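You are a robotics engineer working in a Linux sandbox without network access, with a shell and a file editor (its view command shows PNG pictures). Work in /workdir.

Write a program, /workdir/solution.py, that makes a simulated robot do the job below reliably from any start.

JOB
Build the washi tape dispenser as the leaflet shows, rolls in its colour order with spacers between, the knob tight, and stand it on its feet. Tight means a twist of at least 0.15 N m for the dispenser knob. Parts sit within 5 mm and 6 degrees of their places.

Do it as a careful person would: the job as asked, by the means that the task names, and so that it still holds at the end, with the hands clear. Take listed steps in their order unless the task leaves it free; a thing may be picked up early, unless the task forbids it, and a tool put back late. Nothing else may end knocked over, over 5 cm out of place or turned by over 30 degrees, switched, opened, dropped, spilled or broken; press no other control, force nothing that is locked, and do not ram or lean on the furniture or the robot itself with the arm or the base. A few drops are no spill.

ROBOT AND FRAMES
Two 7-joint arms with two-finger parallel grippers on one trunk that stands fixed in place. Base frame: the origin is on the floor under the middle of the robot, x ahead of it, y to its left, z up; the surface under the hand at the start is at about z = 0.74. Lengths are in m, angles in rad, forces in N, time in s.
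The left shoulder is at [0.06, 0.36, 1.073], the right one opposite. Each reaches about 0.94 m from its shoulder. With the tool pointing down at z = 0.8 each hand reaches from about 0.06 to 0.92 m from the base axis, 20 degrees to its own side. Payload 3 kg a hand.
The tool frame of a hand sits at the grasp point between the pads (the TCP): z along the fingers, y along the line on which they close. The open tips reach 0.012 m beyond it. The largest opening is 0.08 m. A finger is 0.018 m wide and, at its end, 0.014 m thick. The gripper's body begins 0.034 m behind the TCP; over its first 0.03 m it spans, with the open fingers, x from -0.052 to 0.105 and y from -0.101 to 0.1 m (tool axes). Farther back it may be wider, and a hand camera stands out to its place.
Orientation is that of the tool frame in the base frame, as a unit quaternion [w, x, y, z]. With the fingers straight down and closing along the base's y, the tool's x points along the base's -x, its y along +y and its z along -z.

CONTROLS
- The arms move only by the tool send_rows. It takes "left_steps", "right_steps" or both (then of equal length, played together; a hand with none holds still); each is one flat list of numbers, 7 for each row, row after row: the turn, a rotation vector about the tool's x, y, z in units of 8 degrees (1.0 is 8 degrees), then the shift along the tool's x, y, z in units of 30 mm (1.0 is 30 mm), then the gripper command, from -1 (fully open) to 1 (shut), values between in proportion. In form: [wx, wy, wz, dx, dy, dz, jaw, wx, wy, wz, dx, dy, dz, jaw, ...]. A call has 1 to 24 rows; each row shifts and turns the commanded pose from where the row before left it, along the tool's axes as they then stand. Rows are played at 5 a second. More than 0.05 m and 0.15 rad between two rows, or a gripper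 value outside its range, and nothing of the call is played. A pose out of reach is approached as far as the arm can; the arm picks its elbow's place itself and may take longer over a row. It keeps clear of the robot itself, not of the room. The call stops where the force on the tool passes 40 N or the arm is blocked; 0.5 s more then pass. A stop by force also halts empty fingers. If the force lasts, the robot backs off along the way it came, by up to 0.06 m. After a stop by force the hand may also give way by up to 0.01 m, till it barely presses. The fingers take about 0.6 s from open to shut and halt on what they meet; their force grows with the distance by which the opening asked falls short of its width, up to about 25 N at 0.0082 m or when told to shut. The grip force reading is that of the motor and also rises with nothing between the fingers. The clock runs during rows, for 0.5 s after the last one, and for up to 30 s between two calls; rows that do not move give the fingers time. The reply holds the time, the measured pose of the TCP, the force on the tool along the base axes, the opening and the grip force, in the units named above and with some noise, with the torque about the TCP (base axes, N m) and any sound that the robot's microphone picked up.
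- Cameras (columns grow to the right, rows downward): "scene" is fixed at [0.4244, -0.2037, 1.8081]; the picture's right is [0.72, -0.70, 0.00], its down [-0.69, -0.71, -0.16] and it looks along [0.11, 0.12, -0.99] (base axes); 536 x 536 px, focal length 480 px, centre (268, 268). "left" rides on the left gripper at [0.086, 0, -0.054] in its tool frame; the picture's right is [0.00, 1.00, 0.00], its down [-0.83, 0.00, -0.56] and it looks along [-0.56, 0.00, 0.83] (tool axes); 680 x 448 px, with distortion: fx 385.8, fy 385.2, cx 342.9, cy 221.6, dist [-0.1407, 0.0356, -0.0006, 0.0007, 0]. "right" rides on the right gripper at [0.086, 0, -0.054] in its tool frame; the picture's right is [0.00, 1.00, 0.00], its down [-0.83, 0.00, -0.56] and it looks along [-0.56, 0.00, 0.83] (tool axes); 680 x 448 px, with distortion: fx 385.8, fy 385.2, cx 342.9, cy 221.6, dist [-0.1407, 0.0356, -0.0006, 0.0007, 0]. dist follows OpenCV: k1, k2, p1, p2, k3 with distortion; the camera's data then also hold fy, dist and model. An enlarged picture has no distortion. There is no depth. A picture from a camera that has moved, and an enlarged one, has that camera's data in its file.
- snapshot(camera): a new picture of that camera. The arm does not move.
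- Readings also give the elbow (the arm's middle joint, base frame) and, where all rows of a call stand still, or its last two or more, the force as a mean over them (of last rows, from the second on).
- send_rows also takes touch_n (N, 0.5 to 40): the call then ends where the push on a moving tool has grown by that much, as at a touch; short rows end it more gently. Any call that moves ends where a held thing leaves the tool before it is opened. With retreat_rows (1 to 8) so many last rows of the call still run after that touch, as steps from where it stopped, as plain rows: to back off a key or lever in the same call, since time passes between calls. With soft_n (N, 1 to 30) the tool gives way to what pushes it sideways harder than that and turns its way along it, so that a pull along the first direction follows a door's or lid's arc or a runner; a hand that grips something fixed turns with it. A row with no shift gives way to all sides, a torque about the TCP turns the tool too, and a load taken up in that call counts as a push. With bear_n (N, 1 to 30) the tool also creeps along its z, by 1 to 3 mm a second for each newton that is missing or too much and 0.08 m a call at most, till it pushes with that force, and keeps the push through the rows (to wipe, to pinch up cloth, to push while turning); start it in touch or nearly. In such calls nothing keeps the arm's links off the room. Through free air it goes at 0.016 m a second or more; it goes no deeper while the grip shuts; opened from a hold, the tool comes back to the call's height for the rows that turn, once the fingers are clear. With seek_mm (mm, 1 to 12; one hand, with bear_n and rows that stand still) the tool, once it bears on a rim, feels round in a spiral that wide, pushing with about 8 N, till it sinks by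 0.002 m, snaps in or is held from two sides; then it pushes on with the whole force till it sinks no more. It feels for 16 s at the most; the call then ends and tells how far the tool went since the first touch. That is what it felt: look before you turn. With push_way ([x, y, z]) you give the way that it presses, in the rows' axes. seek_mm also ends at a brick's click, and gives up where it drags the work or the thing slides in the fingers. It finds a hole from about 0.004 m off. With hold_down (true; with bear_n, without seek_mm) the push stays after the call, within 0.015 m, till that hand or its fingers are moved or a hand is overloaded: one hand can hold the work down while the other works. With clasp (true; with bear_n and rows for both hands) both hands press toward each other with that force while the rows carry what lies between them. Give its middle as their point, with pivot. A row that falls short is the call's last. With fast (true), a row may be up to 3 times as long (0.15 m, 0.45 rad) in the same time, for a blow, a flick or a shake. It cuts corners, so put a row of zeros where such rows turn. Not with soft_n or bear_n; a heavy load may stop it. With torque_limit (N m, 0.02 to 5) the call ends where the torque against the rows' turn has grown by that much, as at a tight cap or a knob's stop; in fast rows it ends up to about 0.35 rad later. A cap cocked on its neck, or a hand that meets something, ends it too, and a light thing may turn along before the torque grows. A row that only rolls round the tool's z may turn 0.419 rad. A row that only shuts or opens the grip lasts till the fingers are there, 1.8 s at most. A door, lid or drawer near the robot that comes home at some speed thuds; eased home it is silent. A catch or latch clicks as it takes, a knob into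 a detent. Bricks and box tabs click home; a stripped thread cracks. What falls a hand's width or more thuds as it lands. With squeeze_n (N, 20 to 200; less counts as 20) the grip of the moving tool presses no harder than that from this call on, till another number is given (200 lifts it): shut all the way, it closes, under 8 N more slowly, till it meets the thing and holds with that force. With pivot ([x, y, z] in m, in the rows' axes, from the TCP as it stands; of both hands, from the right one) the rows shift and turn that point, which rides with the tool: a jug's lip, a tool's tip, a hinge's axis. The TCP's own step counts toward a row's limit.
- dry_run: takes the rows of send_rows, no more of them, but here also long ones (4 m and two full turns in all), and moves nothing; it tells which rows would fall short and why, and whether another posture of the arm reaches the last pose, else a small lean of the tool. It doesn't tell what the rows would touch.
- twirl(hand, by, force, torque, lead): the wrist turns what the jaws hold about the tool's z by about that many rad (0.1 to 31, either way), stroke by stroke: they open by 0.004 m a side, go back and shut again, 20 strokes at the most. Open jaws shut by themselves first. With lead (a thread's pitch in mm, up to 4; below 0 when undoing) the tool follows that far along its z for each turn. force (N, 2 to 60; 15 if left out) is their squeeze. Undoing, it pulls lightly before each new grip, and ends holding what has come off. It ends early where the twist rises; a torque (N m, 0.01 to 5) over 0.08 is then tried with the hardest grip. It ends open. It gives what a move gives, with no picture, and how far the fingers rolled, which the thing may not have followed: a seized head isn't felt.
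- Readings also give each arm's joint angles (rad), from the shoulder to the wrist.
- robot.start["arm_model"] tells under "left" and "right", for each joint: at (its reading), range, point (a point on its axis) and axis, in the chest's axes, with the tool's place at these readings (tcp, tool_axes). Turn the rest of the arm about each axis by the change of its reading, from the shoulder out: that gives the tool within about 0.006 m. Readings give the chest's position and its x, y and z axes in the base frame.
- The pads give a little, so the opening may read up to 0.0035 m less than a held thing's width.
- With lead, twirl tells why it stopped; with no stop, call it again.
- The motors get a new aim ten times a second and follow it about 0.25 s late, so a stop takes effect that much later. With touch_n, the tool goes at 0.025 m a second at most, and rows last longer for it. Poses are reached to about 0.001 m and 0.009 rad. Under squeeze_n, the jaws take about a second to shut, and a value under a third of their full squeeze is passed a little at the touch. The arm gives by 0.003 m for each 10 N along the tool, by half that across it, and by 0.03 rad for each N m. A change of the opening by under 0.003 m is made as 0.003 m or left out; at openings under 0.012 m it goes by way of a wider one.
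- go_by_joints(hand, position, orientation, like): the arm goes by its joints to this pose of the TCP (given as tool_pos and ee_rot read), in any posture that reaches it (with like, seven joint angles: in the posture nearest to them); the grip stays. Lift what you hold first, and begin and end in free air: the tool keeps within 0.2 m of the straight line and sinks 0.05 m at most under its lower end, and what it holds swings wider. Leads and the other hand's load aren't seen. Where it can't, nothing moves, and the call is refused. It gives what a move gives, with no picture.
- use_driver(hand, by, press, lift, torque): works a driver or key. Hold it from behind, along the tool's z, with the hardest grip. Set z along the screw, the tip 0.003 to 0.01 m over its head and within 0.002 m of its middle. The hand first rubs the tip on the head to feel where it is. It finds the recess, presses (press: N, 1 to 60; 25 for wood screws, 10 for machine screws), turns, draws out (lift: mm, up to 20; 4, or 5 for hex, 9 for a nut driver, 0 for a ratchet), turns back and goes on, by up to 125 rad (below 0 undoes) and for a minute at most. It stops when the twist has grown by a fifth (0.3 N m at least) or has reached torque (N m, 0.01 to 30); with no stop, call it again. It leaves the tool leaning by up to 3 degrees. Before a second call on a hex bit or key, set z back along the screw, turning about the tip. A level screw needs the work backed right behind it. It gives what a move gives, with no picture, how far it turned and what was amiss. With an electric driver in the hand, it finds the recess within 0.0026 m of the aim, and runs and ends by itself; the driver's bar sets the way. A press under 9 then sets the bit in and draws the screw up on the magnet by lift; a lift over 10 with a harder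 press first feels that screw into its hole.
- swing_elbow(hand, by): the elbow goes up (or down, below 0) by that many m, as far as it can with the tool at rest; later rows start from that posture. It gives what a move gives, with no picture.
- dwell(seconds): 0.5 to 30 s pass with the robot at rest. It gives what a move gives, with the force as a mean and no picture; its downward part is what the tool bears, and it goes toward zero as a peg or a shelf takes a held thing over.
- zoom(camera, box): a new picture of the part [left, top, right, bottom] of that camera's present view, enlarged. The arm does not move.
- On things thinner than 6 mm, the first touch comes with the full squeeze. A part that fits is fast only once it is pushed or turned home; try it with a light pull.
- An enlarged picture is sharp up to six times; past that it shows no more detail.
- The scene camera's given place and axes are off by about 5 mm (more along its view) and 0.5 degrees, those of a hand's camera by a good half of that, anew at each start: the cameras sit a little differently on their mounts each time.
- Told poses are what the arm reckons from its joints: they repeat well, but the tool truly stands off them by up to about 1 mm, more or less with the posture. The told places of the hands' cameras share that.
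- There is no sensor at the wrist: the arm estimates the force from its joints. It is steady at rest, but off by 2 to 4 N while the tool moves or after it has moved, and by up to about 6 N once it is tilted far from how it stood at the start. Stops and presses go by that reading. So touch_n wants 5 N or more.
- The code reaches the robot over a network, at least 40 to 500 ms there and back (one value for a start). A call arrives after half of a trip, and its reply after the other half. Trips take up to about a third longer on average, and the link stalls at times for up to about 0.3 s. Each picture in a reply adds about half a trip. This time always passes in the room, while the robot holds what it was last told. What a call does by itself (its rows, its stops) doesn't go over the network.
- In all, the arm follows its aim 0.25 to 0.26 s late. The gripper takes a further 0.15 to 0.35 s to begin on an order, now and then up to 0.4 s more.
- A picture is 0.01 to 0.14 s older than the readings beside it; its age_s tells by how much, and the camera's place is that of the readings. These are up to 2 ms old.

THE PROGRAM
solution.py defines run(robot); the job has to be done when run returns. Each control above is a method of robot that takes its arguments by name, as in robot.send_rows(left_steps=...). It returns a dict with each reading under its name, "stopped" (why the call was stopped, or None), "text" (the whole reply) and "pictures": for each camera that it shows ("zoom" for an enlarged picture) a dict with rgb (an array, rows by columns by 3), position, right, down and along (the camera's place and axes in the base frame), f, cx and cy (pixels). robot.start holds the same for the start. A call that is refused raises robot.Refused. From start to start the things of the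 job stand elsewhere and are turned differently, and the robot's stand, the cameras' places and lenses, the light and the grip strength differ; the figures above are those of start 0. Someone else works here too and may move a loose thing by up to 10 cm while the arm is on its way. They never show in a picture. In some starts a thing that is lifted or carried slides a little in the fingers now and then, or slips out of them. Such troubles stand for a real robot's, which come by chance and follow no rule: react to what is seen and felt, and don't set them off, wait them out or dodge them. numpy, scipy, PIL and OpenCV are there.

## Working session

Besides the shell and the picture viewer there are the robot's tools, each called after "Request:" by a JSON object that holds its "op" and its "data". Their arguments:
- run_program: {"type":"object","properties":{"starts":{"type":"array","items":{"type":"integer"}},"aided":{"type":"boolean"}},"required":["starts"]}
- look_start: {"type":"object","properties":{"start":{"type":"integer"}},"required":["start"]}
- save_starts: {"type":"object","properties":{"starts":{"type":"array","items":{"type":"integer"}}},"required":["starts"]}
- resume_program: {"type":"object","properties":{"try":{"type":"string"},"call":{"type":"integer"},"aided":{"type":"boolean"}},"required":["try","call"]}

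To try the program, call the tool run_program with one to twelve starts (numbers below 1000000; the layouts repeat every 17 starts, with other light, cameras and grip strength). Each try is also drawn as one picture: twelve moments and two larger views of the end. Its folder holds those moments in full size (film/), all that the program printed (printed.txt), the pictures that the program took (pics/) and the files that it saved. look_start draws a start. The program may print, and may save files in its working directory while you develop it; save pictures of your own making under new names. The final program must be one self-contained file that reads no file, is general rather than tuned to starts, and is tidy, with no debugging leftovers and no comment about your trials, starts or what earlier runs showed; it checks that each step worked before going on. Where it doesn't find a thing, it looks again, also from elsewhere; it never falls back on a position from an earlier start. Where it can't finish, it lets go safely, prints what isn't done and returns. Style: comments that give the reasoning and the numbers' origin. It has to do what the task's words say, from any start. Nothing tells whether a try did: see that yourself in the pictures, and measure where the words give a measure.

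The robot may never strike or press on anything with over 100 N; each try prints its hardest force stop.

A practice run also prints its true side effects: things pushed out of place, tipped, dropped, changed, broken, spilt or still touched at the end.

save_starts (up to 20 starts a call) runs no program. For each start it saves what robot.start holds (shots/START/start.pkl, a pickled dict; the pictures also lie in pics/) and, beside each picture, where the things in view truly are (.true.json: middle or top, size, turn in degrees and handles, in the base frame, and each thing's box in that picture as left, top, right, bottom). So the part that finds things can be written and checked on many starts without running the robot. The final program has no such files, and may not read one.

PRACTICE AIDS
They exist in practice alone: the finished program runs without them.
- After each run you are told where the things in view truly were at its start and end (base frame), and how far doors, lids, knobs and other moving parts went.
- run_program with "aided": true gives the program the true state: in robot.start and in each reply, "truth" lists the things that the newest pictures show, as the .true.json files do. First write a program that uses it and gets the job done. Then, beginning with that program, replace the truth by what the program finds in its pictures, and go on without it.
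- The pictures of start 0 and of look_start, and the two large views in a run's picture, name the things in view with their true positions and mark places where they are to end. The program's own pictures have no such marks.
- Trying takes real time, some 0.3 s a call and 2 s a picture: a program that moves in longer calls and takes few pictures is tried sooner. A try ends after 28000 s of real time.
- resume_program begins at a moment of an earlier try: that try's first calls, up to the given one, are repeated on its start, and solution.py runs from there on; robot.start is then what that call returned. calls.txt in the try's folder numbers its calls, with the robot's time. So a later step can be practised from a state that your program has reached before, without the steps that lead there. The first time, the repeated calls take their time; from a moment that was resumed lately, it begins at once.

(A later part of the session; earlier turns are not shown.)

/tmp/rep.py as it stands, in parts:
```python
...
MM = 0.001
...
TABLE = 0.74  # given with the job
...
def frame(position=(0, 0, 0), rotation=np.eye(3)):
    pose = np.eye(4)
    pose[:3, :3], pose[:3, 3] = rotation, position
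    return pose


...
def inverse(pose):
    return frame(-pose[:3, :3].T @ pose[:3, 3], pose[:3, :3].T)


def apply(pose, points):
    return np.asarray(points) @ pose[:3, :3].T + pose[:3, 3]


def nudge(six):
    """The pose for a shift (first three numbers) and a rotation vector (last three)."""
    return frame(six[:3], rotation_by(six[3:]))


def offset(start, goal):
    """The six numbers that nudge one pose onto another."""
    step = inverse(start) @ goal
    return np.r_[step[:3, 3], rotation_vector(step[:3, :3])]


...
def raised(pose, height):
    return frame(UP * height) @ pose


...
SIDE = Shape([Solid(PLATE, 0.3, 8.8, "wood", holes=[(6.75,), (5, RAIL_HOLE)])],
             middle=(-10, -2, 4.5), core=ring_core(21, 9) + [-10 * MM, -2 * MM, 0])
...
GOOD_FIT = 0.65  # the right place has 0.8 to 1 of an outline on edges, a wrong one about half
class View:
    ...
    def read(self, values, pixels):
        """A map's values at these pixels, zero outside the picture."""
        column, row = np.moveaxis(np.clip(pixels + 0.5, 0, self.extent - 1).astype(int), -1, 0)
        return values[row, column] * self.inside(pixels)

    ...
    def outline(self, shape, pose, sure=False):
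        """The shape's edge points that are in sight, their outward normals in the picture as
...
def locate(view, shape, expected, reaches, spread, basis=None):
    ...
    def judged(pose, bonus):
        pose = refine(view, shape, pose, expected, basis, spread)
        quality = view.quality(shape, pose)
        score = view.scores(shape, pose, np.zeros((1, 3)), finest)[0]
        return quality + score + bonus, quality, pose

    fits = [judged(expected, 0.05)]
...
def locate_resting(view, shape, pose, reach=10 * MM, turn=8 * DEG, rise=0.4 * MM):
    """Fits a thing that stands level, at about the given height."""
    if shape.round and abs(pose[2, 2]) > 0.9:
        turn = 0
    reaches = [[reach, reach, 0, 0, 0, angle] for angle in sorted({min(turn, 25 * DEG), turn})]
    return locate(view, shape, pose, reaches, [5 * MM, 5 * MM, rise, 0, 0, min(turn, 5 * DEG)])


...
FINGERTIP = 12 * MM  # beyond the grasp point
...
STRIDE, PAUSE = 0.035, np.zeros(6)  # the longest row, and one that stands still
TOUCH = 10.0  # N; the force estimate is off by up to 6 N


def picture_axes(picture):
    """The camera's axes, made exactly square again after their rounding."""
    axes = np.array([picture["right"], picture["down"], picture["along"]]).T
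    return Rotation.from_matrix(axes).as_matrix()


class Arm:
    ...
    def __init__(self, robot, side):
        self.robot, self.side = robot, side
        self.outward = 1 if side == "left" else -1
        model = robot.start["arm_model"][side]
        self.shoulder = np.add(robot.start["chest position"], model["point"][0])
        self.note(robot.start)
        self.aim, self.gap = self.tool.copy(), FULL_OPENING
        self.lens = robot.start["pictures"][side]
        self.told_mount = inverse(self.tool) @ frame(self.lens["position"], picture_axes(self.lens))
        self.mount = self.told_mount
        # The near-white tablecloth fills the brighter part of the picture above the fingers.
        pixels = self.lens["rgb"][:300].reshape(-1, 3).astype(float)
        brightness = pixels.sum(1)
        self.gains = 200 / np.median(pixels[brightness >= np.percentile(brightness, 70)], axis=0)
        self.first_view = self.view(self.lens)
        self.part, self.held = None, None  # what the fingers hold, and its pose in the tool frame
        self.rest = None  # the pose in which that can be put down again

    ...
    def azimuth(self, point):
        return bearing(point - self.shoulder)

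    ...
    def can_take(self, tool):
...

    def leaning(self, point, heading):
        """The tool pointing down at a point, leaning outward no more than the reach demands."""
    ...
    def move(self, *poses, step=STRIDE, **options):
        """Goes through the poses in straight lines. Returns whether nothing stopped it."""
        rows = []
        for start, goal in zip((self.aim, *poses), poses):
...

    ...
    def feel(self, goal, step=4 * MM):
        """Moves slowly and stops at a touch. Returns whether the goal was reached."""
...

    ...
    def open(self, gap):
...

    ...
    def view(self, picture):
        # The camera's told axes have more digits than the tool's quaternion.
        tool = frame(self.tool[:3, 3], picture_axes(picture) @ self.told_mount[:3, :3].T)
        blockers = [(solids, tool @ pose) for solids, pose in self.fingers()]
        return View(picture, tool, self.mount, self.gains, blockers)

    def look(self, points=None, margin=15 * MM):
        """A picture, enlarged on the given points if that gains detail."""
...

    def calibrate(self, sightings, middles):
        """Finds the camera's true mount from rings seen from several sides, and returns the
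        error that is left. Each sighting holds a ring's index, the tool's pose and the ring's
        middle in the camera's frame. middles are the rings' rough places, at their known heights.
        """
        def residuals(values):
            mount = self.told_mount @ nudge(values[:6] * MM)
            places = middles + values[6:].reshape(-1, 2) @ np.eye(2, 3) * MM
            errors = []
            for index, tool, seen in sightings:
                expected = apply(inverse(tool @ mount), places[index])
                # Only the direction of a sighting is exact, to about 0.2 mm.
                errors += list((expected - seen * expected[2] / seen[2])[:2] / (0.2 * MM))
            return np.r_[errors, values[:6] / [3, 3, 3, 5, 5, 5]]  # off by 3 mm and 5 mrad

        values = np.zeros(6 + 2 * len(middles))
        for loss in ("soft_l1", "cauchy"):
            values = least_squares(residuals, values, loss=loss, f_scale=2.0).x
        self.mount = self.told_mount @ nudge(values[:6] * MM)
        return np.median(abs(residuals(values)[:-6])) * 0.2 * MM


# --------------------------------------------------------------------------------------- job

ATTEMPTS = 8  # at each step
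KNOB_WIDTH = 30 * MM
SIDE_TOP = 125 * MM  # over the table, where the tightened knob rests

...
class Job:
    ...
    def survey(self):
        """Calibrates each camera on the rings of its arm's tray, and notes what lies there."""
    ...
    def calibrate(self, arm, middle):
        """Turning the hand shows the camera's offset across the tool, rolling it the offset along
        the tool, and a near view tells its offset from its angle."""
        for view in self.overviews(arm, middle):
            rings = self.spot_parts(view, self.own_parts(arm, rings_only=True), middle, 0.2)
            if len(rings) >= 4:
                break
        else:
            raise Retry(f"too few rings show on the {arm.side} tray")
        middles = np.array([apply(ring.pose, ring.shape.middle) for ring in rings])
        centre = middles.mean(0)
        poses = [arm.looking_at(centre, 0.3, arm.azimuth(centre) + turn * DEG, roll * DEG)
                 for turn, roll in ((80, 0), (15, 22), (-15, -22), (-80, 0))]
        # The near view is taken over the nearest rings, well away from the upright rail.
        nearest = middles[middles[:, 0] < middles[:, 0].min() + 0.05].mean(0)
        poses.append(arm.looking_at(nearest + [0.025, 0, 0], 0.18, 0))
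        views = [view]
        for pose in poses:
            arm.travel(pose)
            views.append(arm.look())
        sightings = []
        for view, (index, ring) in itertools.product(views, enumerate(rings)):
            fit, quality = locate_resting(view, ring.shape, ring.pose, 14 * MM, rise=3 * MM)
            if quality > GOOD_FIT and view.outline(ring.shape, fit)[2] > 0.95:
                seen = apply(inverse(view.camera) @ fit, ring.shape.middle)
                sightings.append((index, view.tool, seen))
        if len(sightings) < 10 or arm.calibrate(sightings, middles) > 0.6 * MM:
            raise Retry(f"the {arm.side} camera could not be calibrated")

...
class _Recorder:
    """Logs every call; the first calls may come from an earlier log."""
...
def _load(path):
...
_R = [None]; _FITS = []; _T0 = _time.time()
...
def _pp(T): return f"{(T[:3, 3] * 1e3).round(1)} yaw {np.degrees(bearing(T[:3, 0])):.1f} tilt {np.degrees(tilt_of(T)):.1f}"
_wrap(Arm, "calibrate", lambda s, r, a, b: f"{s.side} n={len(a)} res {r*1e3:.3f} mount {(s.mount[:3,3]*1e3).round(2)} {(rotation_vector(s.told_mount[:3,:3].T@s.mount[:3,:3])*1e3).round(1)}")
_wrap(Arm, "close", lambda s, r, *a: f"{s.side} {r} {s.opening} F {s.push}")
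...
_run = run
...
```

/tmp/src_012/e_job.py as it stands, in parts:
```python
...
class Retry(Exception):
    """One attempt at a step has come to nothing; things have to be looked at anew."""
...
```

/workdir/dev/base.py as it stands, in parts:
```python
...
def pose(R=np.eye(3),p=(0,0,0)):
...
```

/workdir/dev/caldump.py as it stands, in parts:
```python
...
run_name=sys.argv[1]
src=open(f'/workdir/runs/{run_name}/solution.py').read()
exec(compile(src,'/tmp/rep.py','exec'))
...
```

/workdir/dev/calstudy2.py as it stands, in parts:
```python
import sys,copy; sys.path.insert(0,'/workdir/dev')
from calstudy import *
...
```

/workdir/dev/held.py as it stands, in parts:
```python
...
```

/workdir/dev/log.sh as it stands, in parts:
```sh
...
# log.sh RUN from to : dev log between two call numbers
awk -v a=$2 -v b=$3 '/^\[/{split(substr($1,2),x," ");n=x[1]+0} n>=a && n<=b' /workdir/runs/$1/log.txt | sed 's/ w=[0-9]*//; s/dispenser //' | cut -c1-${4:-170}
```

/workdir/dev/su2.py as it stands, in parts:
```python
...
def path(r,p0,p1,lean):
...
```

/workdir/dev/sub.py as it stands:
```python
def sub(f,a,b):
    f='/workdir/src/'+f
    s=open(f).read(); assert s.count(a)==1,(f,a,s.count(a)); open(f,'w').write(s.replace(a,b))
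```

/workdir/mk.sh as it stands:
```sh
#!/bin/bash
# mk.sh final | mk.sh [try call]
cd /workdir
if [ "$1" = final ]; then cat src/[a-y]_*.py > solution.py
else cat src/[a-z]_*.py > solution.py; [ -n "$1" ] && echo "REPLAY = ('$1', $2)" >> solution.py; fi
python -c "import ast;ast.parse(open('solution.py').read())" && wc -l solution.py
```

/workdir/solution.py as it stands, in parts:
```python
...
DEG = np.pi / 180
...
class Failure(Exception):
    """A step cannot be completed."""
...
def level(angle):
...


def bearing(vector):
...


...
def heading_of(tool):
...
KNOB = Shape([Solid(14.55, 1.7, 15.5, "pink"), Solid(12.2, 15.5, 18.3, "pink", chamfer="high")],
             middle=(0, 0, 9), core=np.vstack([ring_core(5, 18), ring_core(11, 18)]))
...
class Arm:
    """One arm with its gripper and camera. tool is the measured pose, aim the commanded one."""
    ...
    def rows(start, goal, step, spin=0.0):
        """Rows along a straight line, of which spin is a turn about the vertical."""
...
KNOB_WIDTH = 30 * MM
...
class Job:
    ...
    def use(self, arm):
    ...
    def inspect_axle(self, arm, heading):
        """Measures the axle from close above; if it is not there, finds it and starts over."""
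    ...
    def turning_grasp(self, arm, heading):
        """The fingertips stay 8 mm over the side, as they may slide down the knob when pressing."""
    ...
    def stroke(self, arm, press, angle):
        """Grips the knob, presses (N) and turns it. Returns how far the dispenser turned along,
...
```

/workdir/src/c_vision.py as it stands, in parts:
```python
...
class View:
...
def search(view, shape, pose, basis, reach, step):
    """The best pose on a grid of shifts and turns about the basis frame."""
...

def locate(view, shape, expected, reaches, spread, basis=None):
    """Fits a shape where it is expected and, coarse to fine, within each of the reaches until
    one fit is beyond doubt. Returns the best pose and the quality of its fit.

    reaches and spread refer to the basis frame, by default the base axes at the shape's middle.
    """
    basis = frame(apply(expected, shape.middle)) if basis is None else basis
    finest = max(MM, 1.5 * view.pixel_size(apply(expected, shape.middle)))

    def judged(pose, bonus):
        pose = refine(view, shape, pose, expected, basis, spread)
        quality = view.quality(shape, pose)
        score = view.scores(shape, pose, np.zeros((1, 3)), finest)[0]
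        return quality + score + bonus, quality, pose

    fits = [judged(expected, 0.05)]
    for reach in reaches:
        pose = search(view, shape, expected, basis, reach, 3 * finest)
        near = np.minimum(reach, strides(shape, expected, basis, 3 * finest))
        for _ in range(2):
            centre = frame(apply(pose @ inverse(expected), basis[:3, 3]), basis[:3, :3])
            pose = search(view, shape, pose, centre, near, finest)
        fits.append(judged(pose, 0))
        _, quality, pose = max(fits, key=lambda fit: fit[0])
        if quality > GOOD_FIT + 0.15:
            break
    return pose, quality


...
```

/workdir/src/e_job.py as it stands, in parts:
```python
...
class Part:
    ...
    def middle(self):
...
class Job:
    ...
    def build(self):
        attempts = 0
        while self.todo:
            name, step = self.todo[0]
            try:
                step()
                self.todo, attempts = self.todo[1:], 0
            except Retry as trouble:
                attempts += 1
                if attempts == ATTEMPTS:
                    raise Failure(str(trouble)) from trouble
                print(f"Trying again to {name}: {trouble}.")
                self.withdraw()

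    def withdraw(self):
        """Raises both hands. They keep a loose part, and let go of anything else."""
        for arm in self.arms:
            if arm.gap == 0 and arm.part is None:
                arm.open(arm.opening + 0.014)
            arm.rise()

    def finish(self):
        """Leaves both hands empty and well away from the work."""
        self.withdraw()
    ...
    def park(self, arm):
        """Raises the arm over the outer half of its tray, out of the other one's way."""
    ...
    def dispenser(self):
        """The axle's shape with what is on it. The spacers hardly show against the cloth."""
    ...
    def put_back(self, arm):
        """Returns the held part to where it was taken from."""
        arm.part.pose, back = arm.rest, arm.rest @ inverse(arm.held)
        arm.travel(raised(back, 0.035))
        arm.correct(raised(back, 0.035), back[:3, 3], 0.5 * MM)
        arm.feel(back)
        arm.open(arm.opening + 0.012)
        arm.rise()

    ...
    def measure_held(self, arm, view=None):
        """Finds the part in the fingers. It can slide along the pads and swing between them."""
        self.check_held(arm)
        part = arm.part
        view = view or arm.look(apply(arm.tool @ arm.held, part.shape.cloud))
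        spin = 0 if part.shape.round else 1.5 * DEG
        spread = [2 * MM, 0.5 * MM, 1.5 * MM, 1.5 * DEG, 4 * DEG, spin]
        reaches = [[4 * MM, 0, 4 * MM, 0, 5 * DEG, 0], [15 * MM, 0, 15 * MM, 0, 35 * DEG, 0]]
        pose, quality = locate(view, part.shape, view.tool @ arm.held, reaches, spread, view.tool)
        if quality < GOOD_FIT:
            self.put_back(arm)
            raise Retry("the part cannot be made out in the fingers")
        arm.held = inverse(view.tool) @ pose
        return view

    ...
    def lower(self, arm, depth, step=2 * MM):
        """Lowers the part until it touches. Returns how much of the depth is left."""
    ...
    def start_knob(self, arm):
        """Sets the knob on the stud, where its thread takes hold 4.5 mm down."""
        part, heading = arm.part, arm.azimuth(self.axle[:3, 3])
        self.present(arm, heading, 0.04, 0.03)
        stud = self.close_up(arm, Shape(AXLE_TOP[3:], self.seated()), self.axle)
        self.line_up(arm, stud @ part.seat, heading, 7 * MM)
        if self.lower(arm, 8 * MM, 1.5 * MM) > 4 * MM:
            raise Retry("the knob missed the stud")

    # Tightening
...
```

```bash
cd /workdir && python - <<'E'
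import sys; sys.path.insert(0,'/workdir/dev')
from sub import sub
f='d_arm.py'
sub(f,'''TOUCH = 10.0  # N; the force estimate is off by up to 6 N
''','''TOUCH = 10.0  # N; the force estimate is off by up to 6 N
CAMERA = np.array([86.25, 0, -54.5]) * MM  # its told place on the tool, from the pictures' data
''')
sub(f,'''        self.told_mount = inverse(self.tool) @ frame(self.lens["position"], picture_axes(self.lens))
        self.mount = self.told_mount
''','''        self.mount = self.told_mount = frame(CAMERA, self.tool[:3, :3].T @ picture_axes(self.lens))
        # Pictures and readings of the tool disagree by a steady millimetre in the base frame.
        self.bias = self.lens["position"] - apply(self.tool, CAMERA)
''')
sub(f,'''        # The camera's told axes have more digits than the tool's quaternion.
        tool = frame(self.tool[:3, 3], picture_axes(picture) @ self.told_mount[:3, :3].T)
''','''        # The arm drifts by some tenths of a millimetre at rest, so the picture's data go first.
        camera = frame(picture["position"] - self.bias, picture_axes(picture))
        tool = camera @ inverse(self.told_mount)
''')
s=open('src/'+f).read(); i=s.index('    def calibrate(self, sightings, middles):')
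s=s[:i]+'''    def calibrate(self, sightings, middles):
        """Finds the camera's true mount from rings seen from several sides, and returns the
        error that is left. Each sighting holds the tool's pose and, by their indices, the rings'
        middles in the camera's frame. middles are the rings' rough places, at their known heights.
        """
        # The mount is off by about 3 mm and 5 mrad, each told pose by 0.3 mm and 1.2 mrad.
        spreads = np.repeat([[3, 5]] + [[0.3, 1.2]] * len(sightings), 3, axis=1) * MM

        def errors(values):
            mount, *slips = map(nudge, values[:spreads.size].reshape(-1, 6) * spreads)
            places = middles + values[spreads.size:].reshape(-1, 2) @ np.eye(2, 3) * MM
            for (tool, rings), slip in zip(sightings, slips):
                expected = apply(inverse(tool @ slip @ self.told_mount @ mount), places)
                for index, seen in rings.items():  # only its direction is exact, to about 0.08 mm
                    yield from (expected[index] - seen * expected[index, 2] / seen[2])[:2]

        def residuals(values):
            return np.r_[np.fromiter(errors(values), float) / (0.08 * MM), values[:spreads.size]]

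        values = np.zeros(spreads.size + 2 * len(middles))
        for loss in ("soft_l1", "cauchy"):
            values = least_squares(residuals, values, loss=loss, f_scale=2.0).x
        self.mount = self.told_mount @ nudge(values[:6] * spreads[0])
        return np.median([abs(error) for error in errors(values)])


'''
open('src/'+f,'w').write(s)
f='e_job.py'
sub(f,'''        sightings = []
        for view, (index, ring) in itertools.product(views, enumerate(rings)):
            fit, quality = locate_resting(view, ring.shape, ring.pose, 14 * MM, rise=3 * MM)
            if quality > GOOD_FIT and view.outline(ring.shape, fit)[2] > 0.95:
                seen = apply(inverse(view.camera) @ fit, ring.shape.middle)
                sightings.append((index, view.tool, seen))
        if len(sightings) < 10 or arm.calibrate(sightings, middles) > 0.6 * MM:
''','''        sightings = [(view.tool, {}) for view in views]
        for view, (_, seen) in zip(views, sightings):
            for index, ring in enumerate(rings):
                fit, quality = locate_resting(view, ring.shape, ring.pose, 14 * MM, rise=3 * MM)
                if quality > GOOD_FIT and view.outline(ring.shape, fit)[2] > 0.95:
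                    seen[index] = apply(inverse(view.camera) @ fit, ring.shape.middle)
        count = sum(len(seen) for _, seen in sightings)
        if count < 3 * len(views) or arm.calibrate(sightings, middles) > 0.2 * MM:
''')
sub('z_dev.py','n={len(a)}','n={sum(len(x[1]) for x in a)}')
E
cat > dev/calreplay.py <<'E'
"""dev: calreplay.py RUN... : replays the survey with the current sources and prints the calibration"""
import sys,glob,io,contextlib,os,time
src=''.join(open(f).read() for f in sorted(glob.glob('/workdir/src/[a-z]_*.py')))
exec(compile(src,'/tmp/rep.py','exec')); os.chdir('/tmp')
for run_name in sys.argv[1:]:
    _R[0]=_Recorder(None,_load(f'/workdir/runs/{run_name}/rec.pkl'),10**6); buf=io.StringIO(); t=time.time()
    try:
        with contextlib.redirect_stdout(buf): Job(_R[0]).survey()
    except SystemExit as e: print(e)
    print(run_name,f'{time.time()-t:.0f}s',*[l.split('] ',1)[1][10:] for l in buf.getvalue().split('\n') if 'calibrate' in l],sep=' | ')
E
python dev/calreplay.py 023_start112 024_start112 023_start101 024_start101 023_start108 024_start108
```

```text
023_start112 | 6s | left n=34 res 0.032 mount [ 90.21   1.15 -57.63] [-0.1  4.5 -0.8] | right n=29 res 0.020 mount [ 86.34  -0.25 -52.19] [-2.  -0.7 -1.3]
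replay ends or diverges at 15: send_rows
024_start112 | 3s | left n=34 res 0.025 mount [ 89.83   0.9  -57.15] [ 0.1  5.3 -2.1]
replay ends or diverges at 20: send_rows
023_start101 | 4s | left n=34 res 0.022 mount [ 84.37   0.54 -53.4 ] [ 2.2  2.  -2.1]
replay ends or diverges at 20: send_rows
024_start101 | 4s | left n=34 res 0.022 mount [ 84.36   0.72 -53.37] [ 2.2  1.1 -0.8]
023_start108 | 7s | left n=34 res 0.028 mount [ 83.45  -0.63 -57.44] [-0.3 -0.4  4.8] | right n=29 res 0.018 mount [ 85.08  -0.09 -53.63] [ 2.6  1.3 -1.2]
024_start108 | 7s | left n=34 res 0.029 mount [ 83.25  -1.24 -56.45] [-0.4  1.8  0.8] | right n=29 res 0.016 mount [ 84.88   0.03 -52.89] [ 1.4  1.7 -3. ]
```

```bash
cd /workdir && cat > /tmp/t.py <<'E'
import sys,io,contextlib,os,pickle
run_name=sys.argv[1]
src=open(f'/workdir/runs/{run_name}/solution.py').read()
src=src.replace("        return quality + score + bonus, quality, pose\n","        if _sys._getframe(3).f_code.co_name=='measure_held': _sys.stderr.write(f'{_R[0].n} q {quality:.2f} s {score:.2f} {(offset(basis,pose@inverse(expected)@basis)/np.maximum(spread,1e-9)*(np.array(spread)>0)).round(1)}\\n')\n        return quality + score + bonus, quality, pose\n")
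exec(compile(src,'/tmp/rep.py','exec')); os.chdir('/tmp')
_R[0]=_Recorder(None,_load(f'/workdir/runs/{run_name}/rec.pkl'),10**6)
try:
    with contextlib.redirect_stdout(io.StringIO()): _run(_R[0])
except SystemExit as e: print(e)
E
python /tmp/t.py 024_start112 2>&1 | tail -34 & python /tmp/t.py 023_start109 2>&1 | tail -22 > /tmp/o2; wait; echo; cat /tmp/o2
```

```text
156 q 0.99 s 1.81 [ 1.  -2.3 -1.8 -0.2  0.1  0. ]
170 q 0.88 s 1.46 [-0.1 -1.8 -0.  -0.   0.2 -0. ]
170 q 0.88 s 1.46 [-0.1 -1.8 -0.  -0.   0.2 -0. ]
183 q 0.95 s 1.76 [ 1.3 -2.4 -1.8 -0.1  0.1  0. ]
183 q 0.95 s 1.76 [ 1.3 -2.4 -1.8 -0.2  0.1 -0. ]
195 q 0.74 s 1.30 [ 0.7 -1.9 -0.3  0.   0.1  0. ]
195 q 0.90 s 1.55 [ 1.1 -2.3 -1.7 -0.1  0.1 -0. ]
198 q 0.88 s 1.59 [ 0.2  0.  -0.2 -0.  -0.1 -0. ]
198 q 0.88 s 1.59 [ 0.2  0.  -0.2 -0.  -0.1  0. ]
201 q 0.88 s 1.59 [ 0.  0. -0. -0.  0. -0.]
201 q 0.88 s 1.59 [-0.  0.  0. -0.  0.  0.]
214 q 0.93 s 1.57 [ 0.2 -1.7  0.6 -0.1 -0.1 -0.2]
214 q 0.93 s 1.57 [ 0.2 -1.7  0.6 -0.1 -0.1 -0.2]
218 q 0.89 s 1.62 [ 0.  -0.2 -0.  -0.1 -0.   0. ]
218 q 0.89 s 1.62 [ 0.  -0.2 -0.  -0.1 -0.   0. ]
237 q 0.96 s 1.38 [ 1.6 -2.5 -2.2 -0.   0.1 -0. ]
237 q 0.96 s 1.38 [ 1.7 -2.5 -2.2 -0.1  0.1 -0. ]
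240 q 0.90 s 1.25 [-0.   0.1 -0.1 -0.1  0.  -0. ]
240 q 0.90 s 1.25 [-0.   0.1 -0.1 -0.1  0.  -0. ]
247 q 0.76 s 1.03 [-1.1  0.8  0.6 -0.  -0.1  0. ]
247 q 0.82 s 1.33 [ 0.1 -0.1 -0.1  0.4  2.1  0. ]
250 q 0.88 s 1.35 [-0.2  0.1  0.1 -0.  -0.  -0. ]
250 q 0.88 s 1.35 [-0.2  0.1  0.1 -0.  -0.  -0. ]
259 q 0.69 s 1.15 [ 0.1 -0.1  0.   0.   0.   0. ]
259 q 0.69 s 1.15 [ 0.1 -0.1  0.   0.   0.   0. ]
259 q 0.60 s 1.21 [  3.   -0.4  -1.4   1.4 -11.1  -0. ]
262 q 0.85 s 1.34 [-0.1  0.1  0.  -0.  -0.   0. ]
262 q 0.85 s 1.34 [-0.1  0.1  0.  -0.  -0.   0. ]
273 q 0.74 s 1.16 [ 0.1 -0.1 -0.   0.1  0.   0. ]
273 q 0.74 s 1.16 [ 0.1 -0.1 -0.   0.1  0.  -0. ]
273 q 0.82 s 1.17 [  1.7  -0.6  -0.2  -5.2 -12.3  -0. ]
276 q 0.38 s 0.94 [-1.   0.2  0.1  0.1 -1.4  0. ]
276 q 0.58 s 0.97 [-0.7  0.1 -0.9 -1.1 -2.3 -0. ]
276 q 0.40 s 0.99 [-0.9 -0.5  0.2 -4.4 -5.2 -0. ]

142 q 0.85 s 1.31 [-0.3  1.   0.3  0.1  0.1  0. ]
155 q 0.98 s 1.79 [-0.7  0.3  1.2 -0.   0.1 -0. ]
155 q 0.98 s 1.79 [-0.7  0.3  1.2 -0.   0.1 -0. ]
168 q 0.86 s 1.51 [-0.4  0.9  0.4 -0.1  0.1  0. ]
168 q 0.86 s 1.51 [-0.4  0.9  0.4 -0.1  0.1  0. ]
181 q 0.95 s 1.74 [-0.6  0.4  1.2 -0.1  0.1  0. ]
181 q 0.95 s 1.74 [-0.6  0.4  1.2 -0.1  0.1  0. ]
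193 q 0.91 s 1.52 [-0.8  0.3  1.  -0.1  0.  -0. ]
193 q 0.91 s 1.52 [-0.8  0.3  1.  -0.1  0.  -0. ]
196 q 0.87 s 1.60 [ 0.  0. -0.  0. -0.  0.]
196 q 0.87 s 1.60 [ 0.  0. -0.  0. -0. -0.]
199 q 0.93 s 1.60 [-0. -0.  0. -0.  0.  0.]
199 q 0.93 s 1.60 [-0. -0.  0. -0.  0.  0.]
218 q 0.10 s 0.31 [-0.3 -0.4  0.6  0.9 -0.1 -0. ]
218 q 0.79 s 1.52 [ 2.6  1.2  2.4  0.1 -0.2 -0.4]
218 q 0.79 s 1.52 [ 2.6  1.2  2.4  0.1 -0.2 -0.4]
222 q 0.90 s 1.61 [ 0.1 -0.1  0.1 -0.1 -0.1 -0. ]
222 q 0.90 s 1.61 [ 0.1 -0.1  0.1 -0.1 -0.1 -0. ]
238 q 0.89 s 1.35 [-0.4  0.4  1.  -0.5  0.2 -0. ]
238 q 0.89 s 1.35 [-0.4  0.4  1.  -0.4  0.2 -0. ]
241 q 0.87 s 1.32 [ 0.   0.3 -0.1 -0.  -0.   0. ]
241 q 0.87 s 1.32 [ 0.   0.3 -0.1 -0.  -0.   0. ]
```

```bash
cd /workdir && python - <<'E'
import sys; sys.path.insert(0,'/workdir/dev')
from sub import sub
f='c_vision.py'
sub(f,'''def locate(view, shape, expected, reaches, spread, basis=None):''','''def locate(view, shape, expected, reaches, spread, basis=None, doubt=0.0):''')
sub(f,'''    reaches and spread refer to the basis frame, by default the base axes at the shape's middle.
''','''    reaches and spread refer to the basis frame, by default the base axes at the shape's middle.
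    Each wider reach has to give a fit that is better by the doubt.
''')
sub(f,'''    for reach in reaches:
        pose = search(view, shape, expected''','''    for index, reach in enumerate(reaches):
        pose = search(view, shape, expected''')
sub(f,"fits.append(judged(pose, 0))","fits.append(judged(pose, -doubt * index))")
f='e_job.py'
sub(f,'''        pose, quality = locate(view, part.shape, view.tool @ arm.held, reaches, spread, view.tool)
''','''        # After a real slide the old pose scores less by 1 or more; the cloth's print can tip the
        # scale toward a false one by 0.1.
        pose, quality = locate(view, part.shape, view.tool @ arm.held, reaches, spread, view.tool,
                               doubt=0.25)
''')
sub(f,'''        if self.lower(arm, 8 * MM, 1.5 * MM) > 4 * MM:
            raise Retry("the knob missed the stud")
''','''        if self.lower(arm, 8 * MM, 1.5 * MM) < 3.5 * MM:
            return
        # A knob that jumps onto the thread trips the stop as well. Then it lifts the dispenser.
        arm.move(raised(arm.aim, 7 * MM), step=3 * MM)
        side = self.axle @ self.fitted[-1].seat
        view = arm.look()
        view.blockers.append((part.shape.solids, view.tool @ arm.held))
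        pose, quality = locate(view, SIDE, raised(side, 5 * MM), [np.r_[3, 3, 9, 0, 0, 50] * MM],
                               np.r_[2, 2, 5, 20, 20, 20] * MM)
        lift = pose[2, 3] - side[2, 3]
        if quality < GOOD_FIT or lift < 3.5 * MM:
            raise Retry("the knob missed the stud")
        self.lower(arm, lift + MM, 1.5 * MM)
''')
sub(f,'''        arm.part.pose, back = arm.rest, arm.rest @ inverse(arm.held)
''','''        arm.part.pose, back = arm.rest, arm.rest @ inverse(arm.held)
        if not arm.can_take(raised(back, 0.035)):  # swung too far to be set down level
            back = arm.leaning(back[:3, 3], arm.azimuth(back[:3, 3]))
''')
sub(f,'''        self.withdraw()
        for arm in self.arms:
            with contextlib.suppress(Retry):
                if arm.part is not None:
                    self.put_back(arm)
                self.park(arm)
''','''        self.withdraw()
        for arm in self.arms:
            with contextlib.suppress(Retry):
                if arm.part is not None:
                    self.put_back(arm)
            if arm.part is not None:  # the way back is barred, so it is set down on the spot
                arm.feel(raised(arm.aim, TABLE + FINGERTIP - arm.aim[2, 3]), 5 * MM)
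                arm.open(arm.opening + 0.012)
            with contextlib.suppress(Retry):
                self.park(arm)
''')
E
sed -n '/def start_knob/,/# Tightening/p' src/e_job.py
```

```text
    def start_knob(self, arm):
        """Sets the knob on the stud, where its thread takes hold 4.5 mm down."""
        part, heading = arm.part, arm.azimuth(self.axle[:3, 3])
        self.present(arm, heading, 0.04, 0.03)
        stud = self.close_up(arm, Shape(AXLE_TOP[3:], self.seated()), self.axle)
        self.line_up(arm, stud @ part.seat, heading, 7 * MM)
        if self.lower(arm, 8 * MM, 1.5 * MM) < 3.5 * MM:
            return
        # A knob that jumps onto the thread trips the stop as well. Then it lifts the dispenser.
        arm.move(raised(arm.aim, 7 * MM), step=3 * MM)
        side = self.axle @ self.fitted[-1].seat
        view = arm.look()
        view.blockers.append((part.shape.solids, view.tool @ arm.held))
        pose, quality = locate(view, SIDE, raised(side, 5 * MM), [np.r_[3, 3, 9, 0, 0, 50] * MM],
                               np.r_[2, 2, 5, 20, 20, 20] * MM)
        lift = pose[2, 3] - side[2, 3]
        if quality < GOOD_FIT or lift < 3.5 * MM:
            raise Retry("the knob missed the stud")
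        self.lower(arm, lift + MM, 1.5 * MM)

    # Tightening
```

```bash
cd /workdir && cat > dev/torque_test.py <<'E'


# ---- dev: forces the doubtful knob paths, then measures the slip torque with torque_limit as a comparator
SKIP_RINGS = True
_state = dict(knob=0, limit=None, hit=None)
_line_up, _lower, _play = Job.line_up, Job.lower, Arm.play
def line_up(self, arm, seat, heading, height):
    if arm.part.shape is KNOB:
        _state["knob"] += 1; _state["first"] = True
        if _state["knob"] == 1: seat = frame(3.5 * MM * level(heading + MISS_WAY)) @ seat
    return _line_up(self, arm, seat, heading, height)
def lower(self, arm, *a):
    left = _lower(self, arm, *a)
    if arm.part.shape is KNOB and _state.pop("first", False): return max(left, 5 * MM)
    return left
def play(self, rows, **o):
    if _state["limit"] and len(rows) == 12 and rows[0][5] > 0 and not np.any(rows[0][:5]):
        ok = _play(self, rows, torque_limit=_state["limit"]); _state["hit"] = not ok; _state["push"] = self.push; return True
    return _play(self, rows, **o)
Job.line_up, Job.lower, Arm.play = line_up, lower, play
MISS_WAY = 0.0
def _angle():
    y = {t["name"].split()[-1]: t["yaw"] for t in _R[0].truth}
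    return (y["knob"] - y["axle"]) % 360 if "knob" in y and "axle" in y else None
def _stairs(self, arm, press, start, count):
    limit, step, line = start, 0.08, []
    for k in range(count):
        _state["limit"] = limit; along, p = self.stroke(arm, press, 40 * DEG); _state["limit"] = None
        line.append(f"{limit:.2f}{'X' if _state['hit'] else 'o'}({p:.0f}N,{np.degrees(along):.0f},{_angle()})")
        limit = max(0.03, limit + (step if _state["hit"] else -step)); step = max(0.03, step * 0.7)
    print(f"T press {press}:", *line)
def _tighten(self):
    arm = self.use(self.left)
    self.inspect_axle(arm, bearing(self.axle[:3, 0]))
    arm.gap = KNOB_WIDTH + 0.012
    grasp = self.turning_grasp(arm, heading_of(arm.aim))
    arm.move(raised(grasp, 0.025)); arm.feel(grasp, 5 * MM)
    self.stroke(arm, 11, 280 * DEG)
    _stairs(self, arm, 11, 0.2, 10)
    for _ in range(9):
        if self.stroke(arm, 11, 280 * DEG)[0] > 30 * DEG: break
    for press, start in ((11, 0.35), (15, 0.42), (20, 0.5)): _stairs(self, arm, press, start, 8)
    raise Failure("end of test")
Job.tighten = _tighten
E
./mk.sh && cat dev/torque_test.py >> solution.py
```

```text
1947 solution.py
```

Request:
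{"op": "run_program", "data": {"starts": [112,108], "aided": true}}

```text
start 112: the program ran to its end; ended at 781 s after 417 calls; force stops 0; side effects: none; picture: runs/025_start112/film.png
truly, at the start (base frame, m): dispenser axle middle [0.808, -0.005, 0.808], turned 63.0 degrees; pink washi roll middle [0.752, 0.255, 0.751], turned -93.0 degrees; spacer disc middle [0.652, -0.196, 0.753], turned -90.0 degrees; orange washi roll middle [0.676, 0.339, 0.751], turned -93.0 degrees; spacer disc middle [0.652, -0.276, 0.753], turned -90.0 degrees; yellow washi roll middle [0.747, 0.175, 0.751], turned -93.0 degrees; spacer disc middle [0.652, -0.356, 0.753], turned -90.0 degrees; green washi roll middle [0.667, 0.179, 0.751], turned -93.0 degrees; spacer disc middle [0.732, -0.196, 0.753], turned -90.0 degrees; blue washi roll middle [0.756, 0.335, 0.751], turned -93.0 degrees; spacer disc middle [0.732, -0.276, 0.753], turned -90.0 degrees; purple washi roll middle [0.672, 0.259, 0.751], turned -93.0 degrees; tape rail middle [0.836, 0.3, 0.809], turned -93.0 degrees; dispenser side middle [0.814, -0.272, 0.756], turned 180.0 degrees; dispenser knob middle [0.831, 0.205, 0.753], turned -93.0 degrees; grey tape tray middle [0.754, 0.255, 0.757], turned -93.0 degrees
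truly, at the end (base frame, m): dispenser axle middle [0.667, -0.015, 0.808], turned -170.0 degrees; pink washi roll middle [0.752, 0.255, 0.751], turned -93.0 degrees; spacer disc middle [0.652, -0.196, 0.753], turned -90.0 degrees; orange washi roll middle [0.676, 0.339, 0.751], turned -93.0 degrees; spacer disc middle [0.652, -0.276, 0.753], turned -90.0 degrees; yellow washi roll middle [0.747, 0.175, 0.751], turned -93.0 degrees; spacer disc middle [0.652, -0.356, 0.753], turned -90.0 degrees; green washi roll middle [0.667, 0.179, 0.751], turned -93.0 degrees; spacer disc middle [0.732, -0.196, 0.753], turned -90.0 degrees; blue washi roll middle [0.756, 0.335, 0.751], turned -93.0 degrees; spacer disc middle [0.732, -0.276, 0.753], turned -90.0 degrees; purple washi roll middle [0.672, 0.259, 0.751], turned -93.0 degrees; tape rail middle [0.656, 0.015, 0.802], turned -152.0 degrees; dispenser side middle [0.667, -0.015, 0.861], turned -172.0 degrees; dispenser knob middle [0.671, -0.027, 0.874], turned 155.0 degrees; green spacer tray middle [0.734, -0.276, 0.746], turned -90.0 degrees
[0 t=0] wall 20:53:27
[104 t=196] Trying again to fit the knob: the knob missed the stud.
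[199 t=346] T press 11: 0.20o(10N,0,24.0) 0.12o(10N,0,344.0) 0.06o(11N,0,304.0) 0.03X(-0N,1,288.0) 0.06X(1N,1,273.0) 0.09o(10N,0,233.0) 0.06o(10N,1,194.0) 0.03X(-0N,1,191.0) 0.06X(1N,2,186.0) 0.09X(0N,1,178.0)
[302 t=566] T press 11: 0.35o(7N,36,338.0) 0.27o(9N,37,337.0) 0.21X(2N,17,336.0) 0.25o(8N,36,335.0) 0.22X(1N,11,335.0) 0.25o(9N,39,335.0) 0.22o(9N,39,334.0) 0.19o(10N,40,334.0)
[358 t=667] T press 15: 0.42o(13N,40,332.0) 0.34o(15N,40,331.0) 0.28X(1N,7,332.0) 0.32o(12N,38,331.0) 0.29o(12N,42,331.0) 0.26X(1N,25,330.0) 0.29X(1N,8,330.0) 0.32o(12N,39,329.0)
[415 t=775] T press 20: 0.50o(19N,39,329.0) 0.42o(18N,38,329.0) 0.36X(1N,34,328.0) 0.40o(18N,38,328.0) 0.37o(20N,39,328.0) 0.34o(18N,39,326.0) 0.31X(0N,15,326.0) 0.34X(-0N,21,325.0)
[415 t=775] Stopped: end of test. Not done: tighten the knob; stand the dispenser on its feet.
[417 t=781] end wall 21:20:46

start 108: the program ran to its end; ended at 851 s after 480 calls; force stops 0; side effects: none; picture: runs/025_start108/film.png
truly, at the start (base frame, m): dispenser axle middle [0.612, -0.158, 0.808], turned 50.0 degrees; pink washi roll middle [0.6, 0.15, 0.751], turned -91.0 degrees; spacer disc middle [0.524, -0.291, 0.753], turned -89.0 degrees; orange washi roll middle [0.522, 0.232, 0.751], turned -91.0 degrees; spacer disc middle [0.526, -0.371, 0.753], turned -89.0 degrees; yellow washi roll middle [0.598, 0.07, 0.751], turned -91.0 degrees; spacer disc middle [0.528, -0.451, 0.753], turned -89.0 degrees; green washi roll middle [0.518, 0.072, 0.751], turned -91.0 degrees; spacer disc middle [0.604, -0.289, 0.753], turned -89.0 degrees; blue washi roll middle [0.602, 0.23, 0.751], turned -91.0 degrees; spacer disc middle [0.606, -0.369, 0.753], turned -89.0 degrees; purple washi roll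 middle [0.52, 0.152, 0.751], turned -91.0 degrees; tape rail middle [0.683, 0.198, 0.809], turned -91.0 degrees; dispenser side middle [0.688, -0.363, 0.756], turned -179.0 degrees; dispenser knob middle [0.681, 0.103, 0.753], turned -91.0 degrees; green spacer tray middle [0.608, -0.369, 0.746], turned -89.0 degrees
truly, at the end (base frame, m): dispenser axle middle [0.595, -0.112, 0.808], turned 98.0 degrees; pink washi roll middle [0.6, 0.15, 0.751], turned -91.0 degrees; spacer disc middle [0.524, -0.291, 0.753], turned -89.0 degrees; orange washi roll middle [0.522, 0.232, 0.751], turned -91.0 degrees; spacer disc middle [0.526, -0.371, 0.753], turned -89.0 degrees; yellow washi roll middle [0.598, 0.07, 0.751], turned -91.0 degrees; spacer disc middle [0.528, -0.451, 0.753], turned -89.0 degrees; green washi roll middle [0.518, 0.072, 0.751], turned -91.0 degrees; spacer disc middle [0.604, -0.289, 0.753], turned -89.0 degrees; blue washi roll middle [0.602, 0.23, 0.751], turned -91.0 degrees; spacer disc middle [0.606, -0.369, 0.753], turned -89.0 degrees; purple washi roll middle [0.52, 0.152, 0.751], turned -91.0 degrees; tape rail middle [0.625, -0.102, 0.802], turned 125.0 degrees; dispenser side middle [0.595, -0.111, 0.861], turned 98.0 degrees; dispenser knob middle [0.583, -0.115, 0.874], turned 78.0 degrees; grey tape tray middle [0.602, 0.15, 0.757], turned -91.0 degrees
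[0 t=0] wall 20:53:27
[161 t=372] Trying again to fit the knob: the knob missed the stud.
[262 t=498] T press 11: 0.20o(12N,2,42.0) 0.12X(1N,1,26.0) 0.18o(13N,2,347.0) 0.14X(2N,0,324.0) 0.17o(11N,1,285.0) 0.14o(9N,0,246.0) 0.11X(-0N,1,237.0) 0.14o(9N,1,198.0) 0.11X(2N,0,194.0) 0.14o(12N,0,155.0)
[365 t=680] T press 11: 0.35o(12N,37,353.0) 0.27X(-1N,28,352.0) 0.33o(13N,39,350.0) 0.29o(10N,40,351.0) 0.26o(9N,39,350.0) 0.23o(10N,40,349.0) 0.20X(2N,9,349.0) 0.23o(11N,39,348.0)
[421 t=764] T press 15: 0.42o(13N,38,346.0) 0.34X(1N,22,346.0) 0.40o(12N,41,345.0) 0.36o(13N,39,345.0) 0.33o(16N,39,344.0) 0.30X(1N,11,344.0) 0.33o(13N,39,344.0) 0.30o(12N,39,343.0)
[478 t=846] T press 20: 0.50o(18N,39,342.0) 0.42o(19N,39,342.0) 0.36X(-1N,4,342.0) 0.40o(19N,38,341.0) 0.37X(1N,15,341.0) 0.40o(20N,39,341.0) 0.37o(18N,37,340.0) 0.34o(18N,40,340.0)
[478 t=846] Stopped: end of test. Not done: tighten the knob; stand the dispenser on its feet.
[480 t=851] end wall 21:22:23
```

```bash
cd /workdir && for s in 112 108; do grep -E "calibrate|Trying" runs/025_start$s/log.txt | cut -c1-140; awk '/plan_grasp knob/{f=1} f' runs/025_start$s/log.txt | sed 's/ w=[0-9]*//; s/dispenser //' | cut -c1-150 | awk '/stroke/{exit} {print}'; done; python dev/held.py 025
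```

```text
[13 t=25 w=37] calibrate left n=34 res 0.022 mount [ 89.85   0.92 -57.13] [-0.4  4.9 -0.9]
[28 t=53 w=83] calibrate right n=29 res 0.019 mount [ 86.18  -0.21 -52.1 ] [-1.9 -0.3 -2.9]
Trying again to fit the knob: the knob missed the stud.
[90 t=174] plan_grasp knob [831.5 205.4 744. ] yaw 0.0 tilt 0.0 left gap 0.0460 turn 0 (0, 0, 0) clear [16.7189 17.4211]
      fit look_again q=0.99 c=1.00 moved [-0.3 -0.1  0. ]
[95 t=183] close left True 0.0293 F 2.2
      fit measure_held q=0.94 c=1.00 moved [-0.2 -0.2 -0.4]
[97 t=188] measure_held [ 0.  -0.3  0.2] axis [-1.4  0. ] true knob d=[ 0.5  0.1 -0.1] yaw -112.0 tilt 0
      fit see_axle q=0.91 c=0.94 moved [ 0.9 -0.6 -0.4]
[97 t=188] see_axle True [675.9  -5.3 740. ] yaw -2.4 tilt 0.0 true axle d=[ 1.3 -0.7  0. ] yaw -92.0 tilt 0
      fit close_up q=0.92 c=1.00 moved [-0.1  0.6 -0. ]
[98 t=188] close_up [675.8  -4.7 740. ] yaw -2.4 tilt 0.0
      fit measure_held q=0.92 c=0.95 moved [ 0.1 -0.   0.1]
[100 t=191] measure_held [-0.  -0.2  0.1] axis [-1.5  0.2] true knob d=[ 0.6 -0.3 -0.1] yaw -112.0 tilt 0
[101 t=192] correct err [-0.11 -0.22  0.03]
   ! 102 ["stopped in row 6 (left hand): the force on the tool changed by as much as was asked; the commanded pose now lies on the row's line, as far 
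[102 t=195] lower left 5.4 F 1.9
      fit start_knob q=0.87 c=1.00 moved [-0.1 -0.1 -5.5]
Trying again to fit the knob: the knob missed the stud.
      fit measure_held q=0.93 c=1.00 moved [-0.2  0.1  0. ]
[107 t=200] measure_held [ 0.2 -0.3  0.1] axis [-2.2  0.3] true knob d=[0.6 0.1 0. ] yaw -112.0 tilt 1
      fit see_axle q=0.92 c=0.96 moved [ 0.1 -0.1 -0.4]
[107 t=200] see_axle True [675.9  -5.3 740. ] yaw -2.5 tilt 0.0 true axle d=[ 1.4 -0.8  0. ] yaw -92.0 tilt 0
      fit close_up q=0.92 c=1.00 moved [-0.1  0.6 -0. ]
[108 t=200] close_up [675.8  -4.8 740. ] yaw -2.5 tilt 0.0
      fit measure_held q=0.92 c=1.00 moved [0.  0.  0.1]
[110 t=203] measure_held [ 0.1 -0.3 -0. ] axis [-2.1  0.1] true knob d=[0.4 0.2 0. ] yaw -112.0 tilt 0
[111 t=205] correct err [-0.24 -0.26  0.15]
[112 t=207] lower left 0.8 F 3.0
      fit start_knob q=0.97 c=1.00 moved [ 0.3 -0.3  0.7]
[115 t=211] lower left 0.9 F 0.3
      fit is_seated q=0.98 c=1.00 moved [-0.8  0.5  0.6]
[118 t=215] is_seated knob True ======
      fit see_axle q=0.95 c=0.91 moved [-0.1  0.1 -0.3]
[120 t=217] see_axle True [675.8  -5.2 740. ] yaw -2.6 tilt 0.0 true axle d=[ 1.2 -0.7  0. ] yaw -92.0 tilt 0
[124 t=226] close left True 0.029 F 0.3
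[13 t=20 w=32] calibrate left n=34 res 0.027 mount [ 82.93  -1.44 -56.56] [-0.2  2.   1.6]
[28 t=42 w=70] calibrate right n=29 res 0.015 mount [ 84.93   0.2  -52.95] [ 1.9  0.8 -2. ]
Trying again to fit the knob: the knob missed the stud.
[141 t=350] plan_grasp knob [679.5 101.9 744. ] yaw 0.0 tilt 0.0 left gap 0.0460 turn 0 (0, 0, 0) clear [17.1496 18.    ]
      fit look_again q=0.99 c=1.00 moved [1.1 0.1 0. ]
[146 t=358] close left True 0.0293 F 3.6
      fit measure_held q=0.88 c=1.00 moved [-0.2 -0.5 -0.9]
[148 t=361] measure_held [-0.5 -0.5  0.2] axis [-0.3  0.5] true knob d=[-0.5 -1.7 -1.4] yaw -109.0 tilt 0
      fit see_axle q=0.95 c=0.95 moved [-0.5 -0.  -0.6]
[148 t=361] see_axle True [ 604.7 -110.3  740. ] yaw -15.9 tilt 0.0 true axle d=[ 0.1 -1.8  0. ] yaw -106.0 tilt 0
      fit close_up q=0.91 c=1.00 moved [-0.5  0.1 -0. ]
[149 t=361] close_up [ 604.2 -110.3  740. ] yaw -15.9 tilt 0.0
      fit measure_held q=0.94 c=1.00 moved [0.  0.2 0.2]
[151 t=363] measure_held [-0.4 -0.4  0. ] axis [0.  0.2] true knob d=[-0.2 -1.9 -0.7] yaw -109.0 tilt 0
[158 t=369] correct err [-0.   -0.28  0.1 ]
   ! 159 ["stopped in row 6 (left hand): the force on the tool changed by as much as was asked; the commanded pose now lies on the row's line, as far 
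[159 t=371] lower left 5.0 F 2.7
      fit start_knob q=0.95 c=1.00 moved [ 0.4 -0.  -5.9]
Trying again to fit the knob: the knob missed the stud.
      fit measure_held q=0.79 c=1.00 moved [-0.2  0.  -0. ]
[164 t=374] measure_held [-0.3 -0.5  0. ] axis [-0.3  0.3] true knob d=[-1.  -1.7 -0.8] yaw -109.0 tilt 0
      fit see_axle q=0.95 c=0.94 moved [ 0.  -0.6 -0.2]
[164 t=374] see_axle True [ 604.7 -111.   740. ] yaw -15.9 tilt 0.0 true axle d=[ 0.1 -2.5 -0. ] yaw -106.0 tilt 0
      fit close_up q=0.91 c=1.00 moved [-0.3  0.6 -0. ]
[165 t=374] close_up [ 604.4 -110.4  740. ] yaw -15.9 tilt 0.0
      fit measure_held q=0.94 c=1.00 moved [ 0.2 -0.1 -0. ]
[167 t=376] measure_held [-0.4 -0.4  0. ] axis [0.1 0.3] true knob d=[ 0.  -1.5 -1.4] yaw -109.0 tilt 0
[174 t=382] correct err [ 0.26 -0.58 -0.32]
[175 t=383] lower left 0.6 F 3.8
      fit start_knob q=0.97 c=1.00 moved [0.5 0.7 1.7]
[178 t=388] lower left 0.7 F 1.6
      fit is_seated q=0.95 c=1.00 moved [-0.1  0.7  0.4]
[181 t=391] is_seated knob True ======
      fit see_axle q=0.93 c=0.89 moved [ 0.4  0.5 -1.2]
[183 t=392] see_axle True [ 605.1 -110.5  740. ] yaw -15.9 tilt 0.0 true axle d=[ 0.5 -2.  -0. ] yaw -106.0 tilt 0
[187 t=399] close left True 0.0287 F 1.3
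025_start108 0.027 0.015 rail[-1.6 -0.5  0.2] knob[-0.4 -0.5  0.0] side[ 2.8  0.1  1.3] -0.4 0.4 5.0,0.6,0.7
025_start112 0.022 0.019 rail[-0.5 -0.2  1.2] knob[ 0.1 -0.3  0.1] side[ 5.8  0.1  1.9] -0.3 0.6 5.4,0.8,0.9
```

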